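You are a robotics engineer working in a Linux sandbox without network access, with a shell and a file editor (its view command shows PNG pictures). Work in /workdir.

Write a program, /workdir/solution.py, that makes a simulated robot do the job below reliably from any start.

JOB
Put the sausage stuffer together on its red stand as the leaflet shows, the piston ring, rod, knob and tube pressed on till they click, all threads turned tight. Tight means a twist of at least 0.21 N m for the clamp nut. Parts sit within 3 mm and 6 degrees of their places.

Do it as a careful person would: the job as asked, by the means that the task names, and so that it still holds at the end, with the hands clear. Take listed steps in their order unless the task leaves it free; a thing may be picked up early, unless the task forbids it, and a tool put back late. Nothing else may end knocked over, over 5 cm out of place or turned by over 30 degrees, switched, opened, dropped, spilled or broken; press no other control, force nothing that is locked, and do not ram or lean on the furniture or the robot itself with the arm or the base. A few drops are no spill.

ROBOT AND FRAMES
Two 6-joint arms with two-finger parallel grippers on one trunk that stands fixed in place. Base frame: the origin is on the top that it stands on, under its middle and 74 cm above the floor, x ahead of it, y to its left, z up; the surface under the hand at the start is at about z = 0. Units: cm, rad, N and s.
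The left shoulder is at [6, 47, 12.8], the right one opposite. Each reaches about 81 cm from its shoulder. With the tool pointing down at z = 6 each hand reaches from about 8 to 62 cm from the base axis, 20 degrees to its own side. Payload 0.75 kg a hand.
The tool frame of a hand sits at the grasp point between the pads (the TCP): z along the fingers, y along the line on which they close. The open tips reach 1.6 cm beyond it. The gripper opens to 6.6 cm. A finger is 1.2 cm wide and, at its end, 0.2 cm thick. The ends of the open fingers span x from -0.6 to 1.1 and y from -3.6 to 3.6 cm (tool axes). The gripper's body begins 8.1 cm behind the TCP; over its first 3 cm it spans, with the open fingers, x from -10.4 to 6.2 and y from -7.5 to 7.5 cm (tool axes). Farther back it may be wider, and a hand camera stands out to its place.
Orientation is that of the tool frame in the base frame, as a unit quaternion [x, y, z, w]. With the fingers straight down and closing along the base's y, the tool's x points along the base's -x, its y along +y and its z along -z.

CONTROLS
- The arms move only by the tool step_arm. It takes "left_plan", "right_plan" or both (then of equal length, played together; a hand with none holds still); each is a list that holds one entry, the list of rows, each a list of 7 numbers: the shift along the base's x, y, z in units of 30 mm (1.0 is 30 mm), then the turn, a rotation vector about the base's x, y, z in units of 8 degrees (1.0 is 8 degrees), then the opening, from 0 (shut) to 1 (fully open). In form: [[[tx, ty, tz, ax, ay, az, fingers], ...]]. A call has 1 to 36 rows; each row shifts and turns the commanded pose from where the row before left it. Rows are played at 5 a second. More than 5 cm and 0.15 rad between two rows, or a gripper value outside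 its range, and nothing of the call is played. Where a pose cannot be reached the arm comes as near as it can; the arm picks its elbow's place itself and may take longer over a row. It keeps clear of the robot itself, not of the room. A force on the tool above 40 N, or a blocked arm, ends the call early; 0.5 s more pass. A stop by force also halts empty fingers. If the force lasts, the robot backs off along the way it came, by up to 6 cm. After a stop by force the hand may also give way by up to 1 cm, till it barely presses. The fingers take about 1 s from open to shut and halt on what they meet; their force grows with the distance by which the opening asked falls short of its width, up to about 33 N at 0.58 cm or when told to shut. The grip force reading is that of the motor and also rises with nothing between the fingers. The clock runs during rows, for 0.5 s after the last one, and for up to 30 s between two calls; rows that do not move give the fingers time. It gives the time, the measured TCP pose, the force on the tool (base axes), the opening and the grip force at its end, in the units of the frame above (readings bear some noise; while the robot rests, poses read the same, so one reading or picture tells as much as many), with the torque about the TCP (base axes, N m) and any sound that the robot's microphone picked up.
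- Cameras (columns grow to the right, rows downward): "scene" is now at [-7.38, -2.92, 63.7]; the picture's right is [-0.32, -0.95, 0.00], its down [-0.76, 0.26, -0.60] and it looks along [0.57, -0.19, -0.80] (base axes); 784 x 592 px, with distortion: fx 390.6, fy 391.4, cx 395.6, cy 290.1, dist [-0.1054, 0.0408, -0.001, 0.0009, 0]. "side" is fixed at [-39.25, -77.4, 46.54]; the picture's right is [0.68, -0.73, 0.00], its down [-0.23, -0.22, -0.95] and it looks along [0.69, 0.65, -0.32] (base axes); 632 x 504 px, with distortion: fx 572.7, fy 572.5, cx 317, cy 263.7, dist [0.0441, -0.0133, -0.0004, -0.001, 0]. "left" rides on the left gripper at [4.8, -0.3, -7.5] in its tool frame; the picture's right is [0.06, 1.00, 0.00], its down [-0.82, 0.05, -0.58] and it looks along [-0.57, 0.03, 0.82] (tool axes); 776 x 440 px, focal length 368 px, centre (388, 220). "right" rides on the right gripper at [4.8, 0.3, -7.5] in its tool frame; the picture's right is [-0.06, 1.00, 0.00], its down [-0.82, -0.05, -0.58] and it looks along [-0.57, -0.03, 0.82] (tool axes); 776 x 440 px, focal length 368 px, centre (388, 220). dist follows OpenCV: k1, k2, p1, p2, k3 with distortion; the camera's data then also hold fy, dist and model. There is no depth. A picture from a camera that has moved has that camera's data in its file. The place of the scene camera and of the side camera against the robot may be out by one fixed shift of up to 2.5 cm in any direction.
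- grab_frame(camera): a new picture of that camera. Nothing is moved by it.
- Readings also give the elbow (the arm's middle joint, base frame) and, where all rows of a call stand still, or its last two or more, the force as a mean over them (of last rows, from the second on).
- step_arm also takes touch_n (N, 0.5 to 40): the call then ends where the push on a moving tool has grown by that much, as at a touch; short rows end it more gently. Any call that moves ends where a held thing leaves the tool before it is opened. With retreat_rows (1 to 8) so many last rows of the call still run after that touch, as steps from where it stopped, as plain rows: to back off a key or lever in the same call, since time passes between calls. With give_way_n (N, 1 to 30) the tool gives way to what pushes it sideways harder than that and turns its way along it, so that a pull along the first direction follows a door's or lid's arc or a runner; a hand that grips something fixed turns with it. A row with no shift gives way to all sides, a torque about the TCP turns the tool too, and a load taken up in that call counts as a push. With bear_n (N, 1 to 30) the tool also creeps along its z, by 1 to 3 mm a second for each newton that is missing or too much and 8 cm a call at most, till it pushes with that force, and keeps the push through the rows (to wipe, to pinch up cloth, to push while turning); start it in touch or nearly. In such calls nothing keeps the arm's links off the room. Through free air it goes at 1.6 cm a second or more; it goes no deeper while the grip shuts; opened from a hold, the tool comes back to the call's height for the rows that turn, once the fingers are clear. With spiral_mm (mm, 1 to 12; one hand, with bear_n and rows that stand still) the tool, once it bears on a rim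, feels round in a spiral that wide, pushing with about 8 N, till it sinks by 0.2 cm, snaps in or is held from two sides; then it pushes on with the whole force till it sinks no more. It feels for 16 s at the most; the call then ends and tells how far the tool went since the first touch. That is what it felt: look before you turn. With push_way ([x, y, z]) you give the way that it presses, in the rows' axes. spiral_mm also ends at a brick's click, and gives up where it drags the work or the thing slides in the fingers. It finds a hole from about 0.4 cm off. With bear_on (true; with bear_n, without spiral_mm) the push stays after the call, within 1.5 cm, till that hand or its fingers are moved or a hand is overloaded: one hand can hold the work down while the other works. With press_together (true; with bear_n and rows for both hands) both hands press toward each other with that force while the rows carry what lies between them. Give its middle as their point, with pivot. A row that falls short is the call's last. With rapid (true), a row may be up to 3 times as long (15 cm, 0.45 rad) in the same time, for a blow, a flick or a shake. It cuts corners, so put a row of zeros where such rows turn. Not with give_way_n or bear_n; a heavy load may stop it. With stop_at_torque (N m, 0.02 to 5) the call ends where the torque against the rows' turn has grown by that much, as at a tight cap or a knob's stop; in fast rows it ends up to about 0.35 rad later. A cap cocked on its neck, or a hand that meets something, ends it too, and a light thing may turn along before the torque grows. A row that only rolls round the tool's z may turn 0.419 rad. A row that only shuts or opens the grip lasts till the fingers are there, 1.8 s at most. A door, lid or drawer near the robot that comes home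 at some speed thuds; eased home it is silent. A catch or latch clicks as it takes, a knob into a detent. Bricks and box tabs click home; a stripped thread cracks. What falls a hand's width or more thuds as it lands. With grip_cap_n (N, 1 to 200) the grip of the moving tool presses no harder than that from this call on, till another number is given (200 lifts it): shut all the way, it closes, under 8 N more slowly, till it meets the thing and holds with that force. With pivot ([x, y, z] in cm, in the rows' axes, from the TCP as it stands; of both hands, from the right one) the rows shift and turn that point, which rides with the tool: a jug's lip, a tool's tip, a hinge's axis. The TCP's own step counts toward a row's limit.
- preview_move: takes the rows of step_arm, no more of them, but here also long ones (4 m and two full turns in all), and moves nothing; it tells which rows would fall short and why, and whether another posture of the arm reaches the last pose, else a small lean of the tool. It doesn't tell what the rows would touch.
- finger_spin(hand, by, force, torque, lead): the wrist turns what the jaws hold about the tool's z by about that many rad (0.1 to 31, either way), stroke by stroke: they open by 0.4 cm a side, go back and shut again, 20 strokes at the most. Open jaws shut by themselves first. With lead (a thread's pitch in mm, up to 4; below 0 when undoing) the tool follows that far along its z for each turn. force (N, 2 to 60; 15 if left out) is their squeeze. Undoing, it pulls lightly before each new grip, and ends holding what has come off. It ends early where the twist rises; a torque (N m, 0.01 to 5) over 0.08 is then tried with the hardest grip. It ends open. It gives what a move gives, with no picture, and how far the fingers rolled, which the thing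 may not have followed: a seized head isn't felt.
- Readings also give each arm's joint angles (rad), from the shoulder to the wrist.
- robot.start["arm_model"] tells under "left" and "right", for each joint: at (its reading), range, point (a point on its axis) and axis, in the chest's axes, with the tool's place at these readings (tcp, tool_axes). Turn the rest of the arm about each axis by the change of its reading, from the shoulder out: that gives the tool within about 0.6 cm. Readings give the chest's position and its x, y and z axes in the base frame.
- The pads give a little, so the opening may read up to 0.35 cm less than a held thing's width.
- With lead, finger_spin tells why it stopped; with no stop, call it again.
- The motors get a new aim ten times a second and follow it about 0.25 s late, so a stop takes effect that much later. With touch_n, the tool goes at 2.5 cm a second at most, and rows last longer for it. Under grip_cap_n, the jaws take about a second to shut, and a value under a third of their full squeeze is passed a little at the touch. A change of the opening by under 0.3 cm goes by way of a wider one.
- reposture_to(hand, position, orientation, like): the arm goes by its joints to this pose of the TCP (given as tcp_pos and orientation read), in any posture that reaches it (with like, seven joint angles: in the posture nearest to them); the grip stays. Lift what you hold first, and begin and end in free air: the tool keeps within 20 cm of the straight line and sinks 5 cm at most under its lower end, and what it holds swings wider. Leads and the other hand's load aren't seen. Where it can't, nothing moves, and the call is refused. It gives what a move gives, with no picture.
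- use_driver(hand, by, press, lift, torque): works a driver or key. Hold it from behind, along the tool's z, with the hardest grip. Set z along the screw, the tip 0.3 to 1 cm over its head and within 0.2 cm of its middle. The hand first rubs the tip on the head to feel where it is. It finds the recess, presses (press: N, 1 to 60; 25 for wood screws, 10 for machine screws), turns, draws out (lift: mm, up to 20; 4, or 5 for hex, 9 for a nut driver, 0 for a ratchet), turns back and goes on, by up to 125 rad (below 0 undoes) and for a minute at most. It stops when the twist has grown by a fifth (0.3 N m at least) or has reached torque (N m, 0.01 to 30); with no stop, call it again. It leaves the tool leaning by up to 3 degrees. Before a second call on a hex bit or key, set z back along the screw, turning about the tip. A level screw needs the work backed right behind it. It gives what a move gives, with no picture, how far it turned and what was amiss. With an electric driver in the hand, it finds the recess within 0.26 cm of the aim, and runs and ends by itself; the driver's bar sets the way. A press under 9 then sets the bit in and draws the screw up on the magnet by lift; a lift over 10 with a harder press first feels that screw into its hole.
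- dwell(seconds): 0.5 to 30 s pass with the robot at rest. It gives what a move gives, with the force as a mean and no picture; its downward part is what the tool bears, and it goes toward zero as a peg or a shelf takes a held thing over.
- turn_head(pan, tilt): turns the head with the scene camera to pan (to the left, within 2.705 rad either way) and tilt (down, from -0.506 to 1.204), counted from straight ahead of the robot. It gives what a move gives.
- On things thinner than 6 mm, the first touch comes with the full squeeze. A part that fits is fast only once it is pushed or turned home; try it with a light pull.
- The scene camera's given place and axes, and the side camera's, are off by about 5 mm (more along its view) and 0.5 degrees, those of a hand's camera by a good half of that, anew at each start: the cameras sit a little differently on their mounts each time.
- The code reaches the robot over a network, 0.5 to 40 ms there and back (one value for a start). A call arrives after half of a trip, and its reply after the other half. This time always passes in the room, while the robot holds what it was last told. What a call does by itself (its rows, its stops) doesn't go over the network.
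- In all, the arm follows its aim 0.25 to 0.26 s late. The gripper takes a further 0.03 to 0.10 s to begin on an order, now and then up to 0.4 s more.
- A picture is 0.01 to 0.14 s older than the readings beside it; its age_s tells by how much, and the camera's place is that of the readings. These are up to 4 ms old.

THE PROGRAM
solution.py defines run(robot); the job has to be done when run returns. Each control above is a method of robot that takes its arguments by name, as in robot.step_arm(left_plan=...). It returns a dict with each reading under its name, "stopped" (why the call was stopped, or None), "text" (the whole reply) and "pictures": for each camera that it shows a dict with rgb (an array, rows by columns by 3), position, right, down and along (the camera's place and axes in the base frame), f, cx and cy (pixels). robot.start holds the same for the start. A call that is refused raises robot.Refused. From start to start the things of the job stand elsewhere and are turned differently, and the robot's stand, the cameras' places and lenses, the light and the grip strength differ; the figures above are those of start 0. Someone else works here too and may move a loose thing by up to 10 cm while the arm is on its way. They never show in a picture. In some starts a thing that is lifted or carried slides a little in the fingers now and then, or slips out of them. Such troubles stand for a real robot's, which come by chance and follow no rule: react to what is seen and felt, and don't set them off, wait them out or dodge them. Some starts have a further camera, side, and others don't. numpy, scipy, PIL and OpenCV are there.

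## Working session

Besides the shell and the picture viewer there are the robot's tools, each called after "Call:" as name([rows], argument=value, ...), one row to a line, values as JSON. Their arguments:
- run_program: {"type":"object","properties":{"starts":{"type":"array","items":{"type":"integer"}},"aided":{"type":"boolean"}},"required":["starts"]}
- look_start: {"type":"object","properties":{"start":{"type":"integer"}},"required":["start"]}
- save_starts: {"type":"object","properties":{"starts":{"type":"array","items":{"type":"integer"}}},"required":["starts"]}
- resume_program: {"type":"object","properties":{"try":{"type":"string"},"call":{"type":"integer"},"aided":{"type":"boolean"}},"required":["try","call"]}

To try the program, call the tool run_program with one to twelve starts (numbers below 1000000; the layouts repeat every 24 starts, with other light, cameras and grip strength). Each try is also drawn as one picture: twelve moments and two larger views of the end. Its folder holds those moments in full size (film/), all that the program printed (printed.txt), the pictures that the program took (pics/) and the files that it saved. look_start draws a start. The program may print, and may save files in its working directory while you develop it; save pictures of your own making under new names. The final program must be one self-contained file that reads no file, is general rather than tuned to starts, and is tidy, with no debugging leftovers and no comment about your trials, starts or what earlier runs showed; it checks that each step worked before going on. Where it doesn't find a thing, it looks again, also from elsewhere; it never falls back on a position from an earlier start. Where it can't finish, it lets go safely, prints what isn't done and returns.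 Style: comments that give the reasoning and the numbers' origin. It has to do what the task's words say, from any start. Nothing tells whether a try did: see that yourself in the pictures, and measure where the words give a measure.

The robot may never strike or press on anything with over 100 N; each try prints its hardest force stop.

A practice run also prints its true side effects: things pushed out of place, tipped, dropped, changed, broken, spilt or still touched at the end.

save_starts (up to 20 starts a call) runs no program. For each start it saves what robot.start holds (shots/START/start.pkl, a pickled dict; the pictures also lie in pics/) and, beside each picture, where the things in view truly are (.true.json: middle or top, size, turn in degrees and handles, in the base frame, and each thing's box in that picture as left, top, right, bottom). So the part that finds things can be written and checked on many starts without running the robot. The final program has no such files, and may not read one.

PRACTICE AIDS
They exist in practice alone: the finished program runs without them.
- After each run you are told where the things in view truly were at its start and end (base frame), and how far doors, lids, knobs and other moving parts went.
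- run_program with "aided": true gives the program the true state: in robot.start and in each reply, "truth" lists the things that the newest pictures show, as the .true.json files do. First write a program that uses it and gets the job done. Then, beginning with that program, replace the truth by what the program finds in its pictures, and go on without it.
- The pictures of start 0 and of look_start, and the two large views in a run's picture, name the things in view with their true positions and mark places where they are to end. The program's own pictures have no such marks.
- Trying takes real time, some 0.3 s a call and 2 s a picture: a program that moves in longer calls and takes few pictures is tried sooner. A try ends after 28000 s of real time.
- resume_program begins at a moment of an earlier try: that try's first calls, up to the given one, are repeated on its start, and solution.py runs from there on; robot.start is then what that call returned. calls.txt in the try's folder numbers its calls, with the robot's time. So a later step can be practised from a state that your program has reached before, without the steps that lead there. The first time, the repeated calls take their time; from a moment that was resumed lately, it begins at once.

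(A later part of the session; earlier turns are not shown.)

```bash
cd /workdir; ls; wc -l src/*.py dev/*; cat build.sh; cat src/a_geo.py src/b_parts.py
```

```text
build.sh
dev
mont.py
pics
runs
shots
solution.py
src
start0
v
     195 src/a_geo.py
      55 src/b_parts.py
     133 src/c_see.py
     154 src/c_see2.py
      68 src/d_kin.py
      82 src/d_kin2.py
      92 src/e_room.py
     187 src/f_arm.py
     367 src/g_job.py
       8 src/h_run.py
  233070 dev/ba0.pkl
      33 dev/boxpnp.py
    4100 dev/col.pkl
      32 dev/col.py
      13 dev/col2.py
      14 dev/exp_arm.py
      71 dev/exp_base.py
       2 dev/fing.pkl
      55 dev/fitfing.py
      59 dev/fitgeo.py
      29 dev/fitkin.py
      80 dev/geo.py
      53 dev/geo0.pkl
      69 dev/geo1.pkl
      25 dev/kin.py
      14 dev/lag.py
      22 dev/lib.py
      35 dev/ov.py
      11 dev/pred0.pkl
      29 dev/reach.py
      18 dev/rect.py
      18 dev/rough.py
      68 dev/sba.py
      23 dev/shapes.py
      14 dev/show.py
       6 dev/t1.py
     268 dev/t2.pkl
      46 dev/t2.py
      19 dev/t3.py
      10 dev/t4.py
      16 dev/t5.py
      21 dev/t6.py
      10 dev/t7.py
      13 dev/t8.py
       3 dev/tr.sh
       9 dev/views.py
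     102 dev/wrap.py
  239821 total
#!/bin/bash
# ./build.sh [final | runs/NNN_startS/stateK.pkl]
cd /workdir
if [ "$1" = final ]; then cat src/*.py > solution.py; else cat src/*.py dev/wrap.py > solution.py; fi
if [ -f "$1" ]; then echo "_RESUME = '$(base64 -w0 $1)'" >> solution.py; fi
python -c "import runpy;runpy.run_path('solution.py')" && echo built
"""Put the sausage stuffer together with the right arm, in the leaflet's order.

The arm's readings are degrees off and its joints stick, while the fits are half a
millimetre wide. So the program first calibrates the arm on pictures of the fixed stand,
and then, for each part: finds it, picks it up, measures how it lies in the fingers,
steers the part (not the hand) to its place, and checks that it sits there.

Units are cm, rad, N and s. A pose is a 4 x 4 matrix; a twist is a shift and a rotation
vector, both along the base axes, about the origin of the pose that it is applied to.
"""
import itertools

import cv2
import numpy as np

# ---------------------------------------------------------------- poses

EYE = np.eye(4)
UP = np.array([0.0, 0.0, 1.0])
inv = np.linalg.inv
norm = np.linalg.norm


def rot(vector):
    return cv2.Rodrigues(np.array(vector, float))[0]


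def rotvec(R):
    """Rotation vector of R; written out because OpenCV's rounds tiny turns to zero."""
    v = np.array([R[2, 1] - R[1, 2], R[0, 2] - R[2, 0], R[1, 0] - R[0, 1]]) / 2
    sine, cosine = norm(v), (np.trace(R) - 1) / 2
    if cosine < -0.9:
        return cv2.Rodrigues(np.array(R))[0].ravel()
    return v * np.arctan2(sine, cosine) / max(sine, 1e-12)


def pose(p=(0, 0, 0), R=EYE[:3, :3]):
    T = np.eye(4)
    T[:3, :3], T[:3, 3] = R, p
    return T


def turned(x=0.0, y=0.0, z=0.0):
    """A pure rotation, by a rotation vector in degrees."""
    return pose(R=rot(np.radians([x, y, z])))


def shifted(x=0.0, y=0.0, z=0.0):
    return pose((x, y, z))


def put(T, points):
    return np.asarray(points) @ T[:3, :3].T + T[:3, 3]


def nudge(T, twist):
    return pose(T[:3, 3] + twist[:3], rot(twist[3:]) @ T[:3, :3])


def twist_to(goal, T):
    return np.r_[goal[:3, 3] - T[:3, 3], rotvec(goal[:3, :3] @ T[:3, :3].T)]


def carry(origin, point):
    """Matrix that restates a twist about `origin` as a twist about `point`."""
    A = np.eye(6)
    A[:3, 3:] = np.cross(EYE[:3, :3], point - origin).T
    return A


def in_axes(T):
    """Matrix that restates a twist along T's own axes along the base axes."""
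    return np.kron(np.eye(2), T[:3, :3])


def unit(v):
    return v / np.maximum(norm(v, axis=-1, keepdims=True), 1e-12)


def grid(*axes):
    return np.stack(np.meshgrid(*axes, indexing="ij"), -1).reshape(-1, len(axes))


def span(reach, step):
    """Values from -reach to reach, zero among them."""
    n = int(round(reach / step))
    return np.arange(-n, n + 1) * step


# ---------------------------------------------------------------- solids

EDGE_STEP = 0.25  # between samples on an edge: 9 px at the fingers, 3 px from high above


class Lathe:
    """A solid of revolution about z, from its (radius, z) outline.

    `blind` lists the outline's corners that show no usable edge in a picture.
    """

    def __init__(self, outline, T=EYE, blind=()):
        self.outline, self.T, self.blind = np.array(outline, float), T, blind

    def edges(self, eye):
        """Points and directions of the circles, and of the silhouette seen from `eye`."""
        eye = put(inv(self.T), eye)
        points, ways = [], []
        for i, (r, z) in enumerate(self.outline):
            if r > 0 and i not in self.blind:
                a = np.linspace(0, 2 * np.pi, int(2 * np.pi * r / EDGE_STEP) + 8, endpoint=False)
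                points.append(np.c_[r * np.cos(a), r * np.sin(a), z + 0 * a])
                ways.append(np.c_[-np.sin(a), np.cos(a), 0 * a])
        for (r0, z0), (r1, z1) in zip(self.outline, self.outline[1:]):
            if z1 - z0 < 0.05:
                continue
            slope = (r1 - r0) / (z1 - z0)
            cosine = (r0 + slope * (eye[2] - z0)) / np.hypot(*eye[:2])
            n = int((z1 - z0) / EDGE_STEP) + 1
            t = (np.arange(n) + 0.5) / n
            for side in (-1, 1) if abs(cosine) < 1 else ():
                a = np.arctan2(eye[1], eye[0]) + side * np.arccos(cosine)
                r = r0 + (r1 - r0) * t
                points.append(np.c_[r * np.cos(a), r * np.sin(a), z0 + (z1 - z0) * t])
                ways.append(np.tile([slope * np.cos(a), slope * np.sin(a), 1], (n, 1)))
        return put(self.T, np.vstack(points)), np.vstack(ways) @ self.T[:3, :3].T

    def hit(self, eye, rays):
        """Distance along each ray to the surface, infinite where it misses."""
        o, d = put(inv(self.T), eye), rays @ self.T[:3, :3]
        best = np.full(len(d), np.inf)
        with np.errstate(all="ignore"):
            for (r0, z0), (r1, z1) in zip(self.outline, self.outline[1:]):
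                if z0 == z1:
                    t = (z0 - o[2]) / d[:, 2]
                    r = np.hypot(o[0] + t * d[:, 0], o[1] + t * d[:, 1])
                    best = np.where((t > 0) & (t < best) & ((r - r0) * (r - r1) <= 0), t, best)
                    continue
                slope = (r1 - r0) / (z1 - z0)
                u, v = r0 + slope * (o[2] - z0), slope * d[:, 2]
                a = d[:, 0] ** 2 + d[:, 1] ** 2 - v * v
                b = d[:, :2] @ o[:2] - u * v
                root = np.sqrt(b * b - a * (o[:2] @ o[:2] - u * u))
                for t in (-b - root) / a, (-b + root) / a:
                    z = o[2] + t * d[:, 2]
                    best = np.where((t > 0) & (t < best) & ((z - z0) * (z - z1) <= 0), t, best)
        return best


class Slab:
    """A flat box with rounded corners, from z = 0 up."""

    def __init__(self, half_x, half_y, corner, height):
        a = (np.arange(4)[:, None] + np.linspace(0, 1, 4)).ravel() * np.pi / 2
        signs = np.repeat([[1, 1], [-1, 1], [-1, -1], [1, -1]], 4, axis=0)
        self.rim = signs * [half_x - corner, half_y - corner] + corner * np.c_[np.cos(a), np.sin(a)]
        self.sides = np.roll(self.rim, -1, axis=0) - self.rim
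        self.height = height
        out = unit(self.sides[:, ::-1] * [1, -1])
        self.normals = np.vstack([np.c_[out, np.zeros(len(out))], UP, -UP])
        self.offsets = np.r_[(out * self.rim).sum(1), height, 0]

    def edges(self, eye):
        points, ways = [], []
        for (start, side), z in itertools.product(zip(self.rim, self.sides), (0, self.height)):
            n = int(norm(side) / EDGE_STEP) + 1
            points.append(np.c_[start + side * (np.arange(n)[:, None] + 0.5) / n, np.full(n, z)])
            ways.append(np.tile(np.r_[side, 0], (n, 1)))
        return np.vstack(points), np.vstack(ways)

    def hit(self, eye, rays):
        slant = rays @ self.normals.T
        with np.errstate(all="ignore"):
            t = (self.offsets - self.normals @ eye) / slant
        enter = np.where(slant < 0, t, -np.inf).max(1)
        leave = np.where(slant > 0, t, np.inf).min(1)
        return np.where((enter < leave) & (enter > 0), enter, np.inf)


class Wires:
    """Bare straight edges that hide nothing."""

    def __init__(self, ends, count):
        ends = np.array(ends, float)
        ways = ends[:, 1] - ends[:, 0]
        t = np.linspace(0.1, 0.9, count)[:, None]
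        self.points = (ends[:, None, 0] + t * ways[:, None]).reshape(-1, 3)
        self.ways = np.repeat(ways, count, axis=0)

    def edges(self, eye):
        return self.points, self.ways

    def hit(self, eye, rays):
        return np.full(len(rays), np.inf)


# ---------------------------------------------------------------- the kit

# All sizes were measured by fitting these outlines to close-up pictures from many sides.
# A part's origin is the middle of its underside, z its axis. The stand's origin is on the
# table under the cup, with the spout towards -x and the tie rods along y.
TIE_ROD_Y, TIE_ROD_TOP = 5.41, 20.76
SPOUT = shifted(z=3.0) @ turned(y=-90)

SOLIDS = {
    "stand": [
        Slab(4.97, 7.48, 0.2, 0.6),
        Lathe([(3.606, 0.6), (3.606, 6.38), (3.247, 6.38), (3.247, 4.45), (1.144, 4.45), (0, 4.45)],
              blind=[0]),
        Lathe([(1.54, 3), (1.54, 5.26), (1.064, 5.26), (1.064, 6.555), (0.65, 6.555), (0.65, 3.5)],
              SPOUT, blind=[0, 5]),
        *[Lathe([(0.39, 0.6), (0.39, TIE_ROD_TOP), (0, TIE_ROD_TOP)], shifted(y=y), blind=[0])
          for y in (-TIE_ROD_Y, TIE_ROD_Y)],
        *[Lathe([(0.476, 0.6), (0.476, 0.975), (0, 0.975)], shifted(x, y))
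          for x in (-3.72, 3.72) for y in (-6.22, 6.22)]],
    "seal": [Lathe([(2.09, 0), (2.99, 0), (2.99, 0.5), (2.09, 0.5), (2.09, 0)], blind=[4])],
    "piston": [Lathe([(0, 0), (2.61, 0), (2.61, 0.85), (2.0, 0.85), (2.0, 1.66), (1.11, 1.66),
                      (1.11, 3.4), (0.6, 3.4), (0.6, 1.5)], blind=[8])],
    "ring": [Lathe([(2.054, 0), (2.583, 0), (2.583, 0.7), (2.054, 0.7), (2.054, 0)], blind=[4])],
    "rod": [Lathe([(0, 0), (0.6, 0), (0.6, 15), (0, 15)])],
    "barrel": [Lathe([(2.7, 0), (3.0, 0), (3.0, 12.5), (2.7, 12.5), (2.7, 0)], blind=[0, 4])],
    "yoke": [
        Slab(7.06, 1.95, 1.19, 1.2),
        *[Lathe([(r, 1.2), (0, 1.2)], shifted(x))
          for x, r in ((0, 1.0), (TIE_ROD_Y, 0.44), (-TIE_ROD_Y, 0.44))]],
    "bush": [Lathe([(0, 0), (0.9, 0), (0.9, 1.14), (1.5, 1.14), (1.5, 2), (0.64, 2), (0.64, 0)],
                   blind=[6])],
    "nut": [Lathe([(0, 0), (0.835, 0), (0.835, 0.56), (1.44, 0.56), (1.44, 1.6), (0.39, 1.6),
                   (0.39, 0)], blind=[6])],
    "knob": [Lathe([(0, 0), (1.37, 0), (1.37, 1.58), (2.175, 1.58), (2.175, 2.65), (1.0, 3.3),
                    (0, 3.35)], blind=[5])],
    "tube": [Lathe([(0, 0), (1.58, 0), (1.58, 1.6), (1.4, 1.6), (0.9, 2.8), (0.78, 10), (0, 10)],
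                   blind=[3, 4])],
}

# The hand camera's nominal place in the tool frame, from the robot's description.
MOUNT = shifted(4.76, 0.29, -7.51) @ turned(-26.95, -28.55, 90.2)


def finger_corners(opening, side):
    """Corners of a finger's outline in the tool frame, fitted to pictures at four openings:
    the tip's two corners, and a point up the inner and up the outer edge."""
    corners = np.array([(0.85, 0.02, 1.6), (-0.165, 0, 1.57), (-2.156, 0.552, -4), (1.587, 1.572, -2)])
    return (corners + [0, opening / 2, 0]) * [1, side, 1]


def finger_edges(opening):
    fingers = [finger_corners(opening, side) for side in (-1, 1)]
    return [Wires([c[[i, j]] for c in fingers for i, j in ((0, 1), (1, 2), (0, 3))], 16)]
```

```bash
cd /workdir; cat src/c_see.py src/c_see2.py
```

```text
# ---------------------------------------------------------------- pictures

class Picture:
    """One picture, the pose of its camera, and the maps that the searches read."""

    def __init__(self, data, camera=None, mount=None, opening=None):
        self.rgb = data["rgb"]
        given = np.array([data["right"], data["down"], data["along"]]).T
        self.camera = pose(data["position"], given) if camera is None else camera
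        self.focal = np.array([data["f"], data.get("fy", data["f"])])
        self.centre = np.array([data["cx"], data["cy"]]) - 0.5
        self.dist = data.get("dist")
        # The square root evens out the grain between dark and bright places.
        self.fine = cv2.GaussianBlur(16 * np.sqrt(self.rgb.astype(np.float32) + 4), (0, 0), 0.7)
        logs = np.log(cv2.GaussianBlur(self.rgb.astype(np.float32), (0, 0), 1.0) + 6)
        self.hue = logs @ np.float32([[0, 1, 0], [1, -1, -1], [0, 0, 1]])  # see COLOURS
        self.table = np.zeros(3)
        self.open = np.zeros(self.rgb.shape[:2], np.uint8)
        self.open[4:-4, 4:-4] = 1
        if mount is not None:
            self.mask_fingers(mount, opening)

    def mask_fingers(self, mount, opening):
        """Close the wedge behind each finger's outline, and the finger's base below it."""
        fingers = np.zeros_like(self.open)
        for side in (-1, 1):
            tip, heel, inner, outer = finger_corners(opening, side)
            base = np.array([3.0, side * (opening / 2 + 1.0), -5.2])
            wedge = [tip, heel, inner, base, outer + 0.8 * (outer - tip)]
            wedge, base = [self.pixels(put(inv(mount), p)) for p in (wedge, [base, base + [0, side, 0]])]
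            far = [wedge[k] + 900 * unit(wedge[k] - wedge[k0]) for k, k0 in ((2, 1), (4, 0))]
            for corners in [wedge[0], wedge[1], *far], [base[0], base[0] + 30 * (base[1] - base[0]), far[0]]:
                cv2.fillConvexPoly(fingers, cv2.convexHull(np.int32(np.round(corners))), 1)
        self.open[cv2.dilate(fingers, np.ones((9, 9), np.uint8)) > 0] = 0

    def pixels(self, seen):
        """Pixels of points given in the camera's own frame; far outside for those behind it."""
        xy = np.clip(seen[..., :2] / np.maximum(seen[..., 2:], 0.1), -50, 50)
        if self.dist is not None:
            k1, k2, p1, p2, k3 = self.dist
            x, y = xy[..., 0], xy[..., 1]
            rr = np.minimum(x * x + y * y, 2.5)
            skew = np.stack([2 * p1 * x * y + p2 * (rr + 2 * x * x),
                             2 * p2 * x * y + p1 * (rr + 2 * y * y)], -1)
            xy = xy * (1 + rr * (k1 + rr * (k2 + rr * k3)))[..., None] + skew
        return np.where(seen[..., 2:] > 0.1, xy * self.focal + self.centre, -1e3)

    def project(self, points):
        return self.pixels(put(inv(self.camera), points))

    def read(self, image, pixels):
        ij = np.rint(pixels).astype(int)
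        return image[ij[..., 1].clip(0, len(image) - 1), ij[..., 0].clip(0, image.shape[1] - 1)]

    def shows(self, points, bodies):
        """Which points are in view: not behind a finger or one of the (solids, pose) bodies."""
        eye = self.camera[:3, 3]
        seen = self.read(self.open, self.project(points)) > 0
        rays, reach = unit(points - eye), norm(points - eye, axis=1)
        for solids, T in bodies:
            for solid in solids:
                i = np.flatnonzero(seen)
                seen[i] = solid.hit(put(inv(T), eye), rays[i] @ T[:3, :3]) > reach[i] - 0.06
        return seen

    def outline(self, solids, T, others=()):
        """The body's visible edge samples: points, and their normals in the picture."""
        eye = put(inv(T), self.camera[:3, 3])
        points, ways = (np.vstack(v) for v in zip(*(s.edges(eye) for s in solids)))
        points, ways = put(T, points), unit(ways) @ T[:3, :3].T
        seen = self.shows(points, [(solids, T), *others])
        points, ways = points[seen], ways[seen]
        along = unit(self.project(points + 0.01 * ways) - self.project(points))
        return points, along[:, ::-1] * [-1, 1]

    def nearest_edges(self, pixels, normals, reach):
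        """Along each normal: sub-pixel offset and strength of the best edge within reach."""
        steps = np.arange(-reach - 1, reach + 1.01, 0.5)
        profile = 0
        for aside in (-1, 0, 1):
            line = (pixels + aside * normals[:, ::-1] * [-1, 1])[:, None] + steps[:, None] * normals[:, None]
            profile += cv2.remap(self.fine, line.astype(np.float32), None, cv2.INTER_LINEAR,
                                 borderMode=cv2.BORDER_REPLICATE) / 3
        strength, steps = contrast(profile[:, 2:] - profile[:, :-2]), steps[2:-2]
        before, here, after = strength[:, :-2], strength[:, 1:-1], strength[:, 2:]
        merit = here * (here >= before) * (here > after) * np.exp(-(steps / reach) ** 2)
        best = np.arange(len(pixels)), merit.argmax(1)
        bend = np.minimum(before[best] - 2 * here[best] + after[best], -1e-6)
        offset = steps[best[1]] + np.clip(0.25 * (before[best] - after[best]) / bend, -0.5, 0.5)
        return offset, here[best] * (merit[best] > 0)

    def evidence(self, solids, T, others, reach):
        """What the edges say about a twist of the body: information matrix, pull, and the
        share of its visible outline that lies on an edge of the picture."""
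        points, normals = self.outline(solids, T, others)
        if len(points) < 8:
            return np.zeros((6, 6)), np.zeros(6), 0.0
        pixels = self.project(points)
        offset, strength = self.nearest_edges(pixels, normals, reach)
        slide = np.stack([((self.project(points + 0.01 * e) - pixels) * normals).sum(1) / 0.01
                          for e in EYE[:3, :3]], 1)
        J = np.c_[slide, np.cross(points - T[:3, 3], slide)]
        # A clear edge is good to 0.7 px; faint ones (grain is about 2) and far ones count less.
        weight = np.clip((strength - 2) / 8, 0, 1) / (1 + (offset / (0.3 * reach)) ** 2) / 0.7 ** 2
        share = np.mean((strength > 3.5) & (np.abs(offset) < 1.2))
        return J.T @ (J * weight[:, None]), J.T @ (weight * offset), share


def contrast(change):
    """Size of a change of colour; hue counts double, as shadows and gloss leave it alone."""
    grey = change.mean(-1)
    return np.sqrt(grey ** 2 + 4 * ((change - grey[..., None]) ** 2).sum(-1))


def spread(shift, turn_degrees, axes=EYE):
    """Covariance of a twist from its standard deviations along the given axes."""
    sigma = np.r_[np.broadcast_to(shift, 3), np.radians(np.broadcast_to(turn_degrees, 3))]
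    return in_axes(axes) @ np.diag(sigma ** 2) @ in_axes(axes).T


def fit(pictures, solids, guess, doubt, others=(), reaches=(8, 6, 4, 3, 2.5, 2), start=None):
    """Pull a body onto the edges in the pictures, held to `guess` by the covariance `doubt`.

    Returns its pose, the best share of outline that any picture confirms, and the covariance.
    """
    T, prior = guess if start is None else start, inv(doubt)
    for reach in reaches:
        information, pull, shares = zip(*(p.evidence(solids, T, others, reach) for p in pictures))
        covariance = inv(sum(information) + prior)
        T = nudge(T, covariance @ (sum(pull) + prior @ twist_to(guess, T)))
    return T, max(shares), covariance


# ---------------------------------------------------------------- finding things by colour

# Colours as (brightness, redness, blueness) = log G, log R/G, log B/G, each less the table's,
# which takes out the light and the camera's cast. Medians and spreads are of pixels on the parts.
RED = (-0.8, 0.95, 0.04), (0.5, 0.3, 0.12)
COLOURS = {
    "table": ((0.0, 0.0, 0.0), (0.4, 0.05, 0.05)),
    "stand": RED,
    "yoke": RED,
    "seal": ((-0.27, 0.68, -0.42), (0.3, 0.14, 0.14)),
    "piston": ((0.27, 0.10, 0.13), (0.2, 0.05, 0.05)),
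    "ring": ((-1.15, 0.17, 0.05), (0.35, 0.12, 0.12)),
    "rod": ((-0.13, 0.15, 0.03), (0.25, 0.09, 0.1)),
    "barrel": ((0.2, 0.04, 0.14), (0.15, 0.05, 0.04)),
    "bush": ((-0.25, 0.35, -0.79), (0.45, 0.1, 0.27)),
    "nut": ((-0.92, 0.10, 0.11), (0.3, 0.07, 0.07)),
    "knob": ((-0.55, 0.33, -0.06), (0.3, 0.09, 0.1)),
    "tube": ((0.36, 0.11, 0.12), (0.25, 0.05, 0.05)),
}

# The table top is searched in cells: from the arms' bases to past the leaflet's foot,
# and from the right edge to the neighbouring kit.
CELL = 0.4
CELLS_X, CELLS_Y = np.arange(0, 60, CELL), np.arange(-60, 26, CELL)
CELLS = grid(CELLS_X, CELLS_Y)


def likeness(hue, kind):
    middle, sigma = COLOURS[kind]
    return np.exp(-0.5 * (((hue - middle) / sigma) ** 2).sum(-1) ** 2 / 4)


def table_hue(pictures):
    """The commonest colour where the table lies in these pictures of one camera."""
    points = grid(np.arange(10, 48), np.arange(-40, 10), [0])
    hues = np.vstack([p.read(p.hue, p.project(points[p.shows(points, ())])) for p in pictures])
    middle = np.median(hues, 0)
    for width in (0.12, 0.08, 0.05, 0.05):
        middle = np.median(hues[norm((hues - middle)[:, 1:], axis=1) < width], 0)
    return middle


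def plan_view(pictures, kind, z):
    """How like `kind` each cell looks at this height, and how well it is seen, by picture.
    Steep views count most, as less stands in their way."""
    points = np.c_[CELLS, np.full(len(CELLS), z)]
    like, weight = [], []
    for p in pictures:
        pixels = p.project(points)
        like.append(likeness(p.read(p.hue, pixels) - p.table, kind))
        weight.append(p.read(p.open, pixels) * unit(points - p.camera[:3, 3])[:, 2] ** 4)
    shape = len(pictures), len(CELLS_X), len(CELLS_Y)
    return np.reshape(like, shape), np.reshape(weight, shape)


def footprint(kind, T):
    """Filter that answers a body seen from above: plus on it, minus in a band round it."""
    n = 2 * int(9 / CELL) + 1
    points = np.c_[grid(*[(np.arange(n) - n // 2) * CELL] * 2), np.zeros(n * n)]
    eye = 1000 * UP
    reach = [s.hit(put(inv(T), eye), unit(points - eye) @ T[:3, :3]) for s in SOLIDS[kind]]
    body = np.isfinite(reach).any(0).reshape(n, n).astype(np.uint8)
    if kind == "barrel":  # its far wall shows through it, so it looks solid
        body = (norm(points, axis=1) < 3).reshape(n, n).astype(np.uint8)
    disc = [cv2.getStructuringElement(cv2.MORPH_ELLIPSE, (k, k)) for k in (3, 7)]
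    band = cv2.dilate(body, disc[1]) - cv2.dilate(body, disc[0])
    return body / body.sum() - 0.9 * band / band.sum()


def middle_of(kind):
    """The middle of a part's axis, in its own frame."""
    return shifted(z=max(s.height if isinstance(s, Slab) else s.outline[:, 1].max()
                         for s in SOLIDS[kind]) / 2)


def resting(kind):
    """The ways a part is laid out, as (its pose about a spot on the table, the headings to
    try, the heights at which to look for its colour)."""
    if kind == "tube":  # on a flat of its collar and on its tip
        return [(shifted(z=1.22) @ turned(y=95) @ shifted(z=-5), range(0, 360, 12), [1.3])]
    if kind == "yoke":
        return [(EYE, range(0, 180, 10), [0.9])]
    if kind in ("seal", "ring"):  # on the rack's rails, or on the table
        return [(shifted(z=z), [0], [z + 0.4]) for z in (1.7, 0)]
    if kind == "rod":  # upright in the rack's block
        return [(shifted(z=0.8), [0], [7, 9, 11, 13, 15])]
    heights = {"barrel": [2, 6, 10], "piston": [0.8], "knob": [2.3]}.get(kind, [1.4])
    return [(EYE, [0], heights)]


def search(pictures, kind, allowed, others, count=4):
    """Candidates for a part among the allowed cells, best first, as (merit, pose).

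    Colour proposes them; the merit joins it with the share of the outline found as edges.
    """
    found = []
    for rest, headings, heights in resting(kind):
        views = [plan_view(pictures, kind, z) for z in heights]
        like = np.mean([(v * w).sum(0) / (w.sum(0) + 0.02) for v, w in views], 0)
        answers = np.array([cv2.filter2D(like, -1, footprint(kind, turned(z=h) @ rest)) for h in headings])
        score = np.where(allowed, answers.max(0).ravel(), 0)
        for _ in range(count):
            cell = score.argmax()
            if score[cell] < max(0.1, 0.4 * max([c for c, _ in found], default=0)):
                break
            heading = headings[answers.reshape(len(headings), -1)[:, cell].argmax()]
            found.append((score[cell], shifted(*CELLS[cell]) @ turned(z=heading) @ rest))
            score[norm(CELLS - CELLS[cell], axis=1) < 2.5] = 0
    ranked = []
    for colour, T in sorted(found, key=lambda f: -f[0])[:count]:
        middle = (T @ middle_of(kind))[None, :3, 3]
        clear = [p for p in pictures if p.shows(middle, others)[0]]
        clear = sorted(clear, key=lambda p: norm(p.camera[:3, 3] - middle))[:4]
        if clear:
            doubt = spread([0.5, 0.5, 0.15], [0.1, 0.1, 6 if kind in ("yoke", "tube") else 0.1])
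            T = fit(clear, SOLIDS[kind], T, doubt, others, (8, 6, 4, 3, 2))[0]
            share = np.mean([p.evidence(SOLIDS[kind], T, others, 2)[2] for p in clear])
            ranked.append((share * np.sqrt(colour), T))
    return sorted(ranked, key=lambda f: -f[0])


def find_stand(picture):
    """Rough pose of the stand in the head camera's picture: red on its plate, none beside it."""
    red = likeness(picture.hue - picture.table, "stand")
    on = grid(np.linspace(-4.4, 4.4, 7), np.linspace(-6.9, 6.9, 9), [0.6])
    off = np.vstack([grid(np.linspace(-4, 4, 5), [-8.3, 8.3], [0.6]),
                     grid([-5.8, 5.8], [-7, -6, -5, 5, 6, 7], [0.4])])
    spots = grid(np.arange(15, 55, 0.5), np.arange(-45, 10, 0.5), [0])
    best = 0.3, None
    for heading in span(45, 5):
        T = turned(z=heading)
        on_red, off_red = (picture.read(red, picture.project(spots[:, None] + put(T, p))).mean(1)
                           for p in (on, off))
        score = on_red - off_red
        if score.max() > best[0]:
            best = score.max(), shifted(*spots[score.argmax()]) @ T
    return best[1]


def spot_stand(picture, guess):
    """Move a guess of the stand across the view, by up to 160 px, onto the red in the picture."""
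    step, margin = 4, 40
    red = ((likeness(picture.hue - picture.table, "stand") - 0.25) * picture.open)[::step, ::step]
    pixels = grid(*(np.arange(n) * step for n in red.shape))[:, ::-1]
    seen = inv(guess) @ picture.camera
    rays = unit(np.c_[(pixels - picture.centre) / picture.focal, np.ones(len(pixels))]) @ seen[:3, :3].T
    body = np.isfinite([s.hit(seen[:3, 3], rays) for s in SOLIDS["stand"][:2]]).any(0)
    body = body.reshape(red.shape).astype(np.uint8)
    pattern = 1.7 * body - 0.7 * cv2.dilate(body, np.ones((7, 7), np.uint8))
    match = cv2.matchTemplate(np.float32(np.pad(red, margin)), np.float32(pattern), cv2.TM_CCORR)
    across = step * (np.array(cv2.minMaxLoc(match)[3]) - margin) / picture.focal
    return nudge(guess, np.r_[picture.camera[:3, :2] @ across * inv(seen)[2, 3], 0, 0, 0])
```

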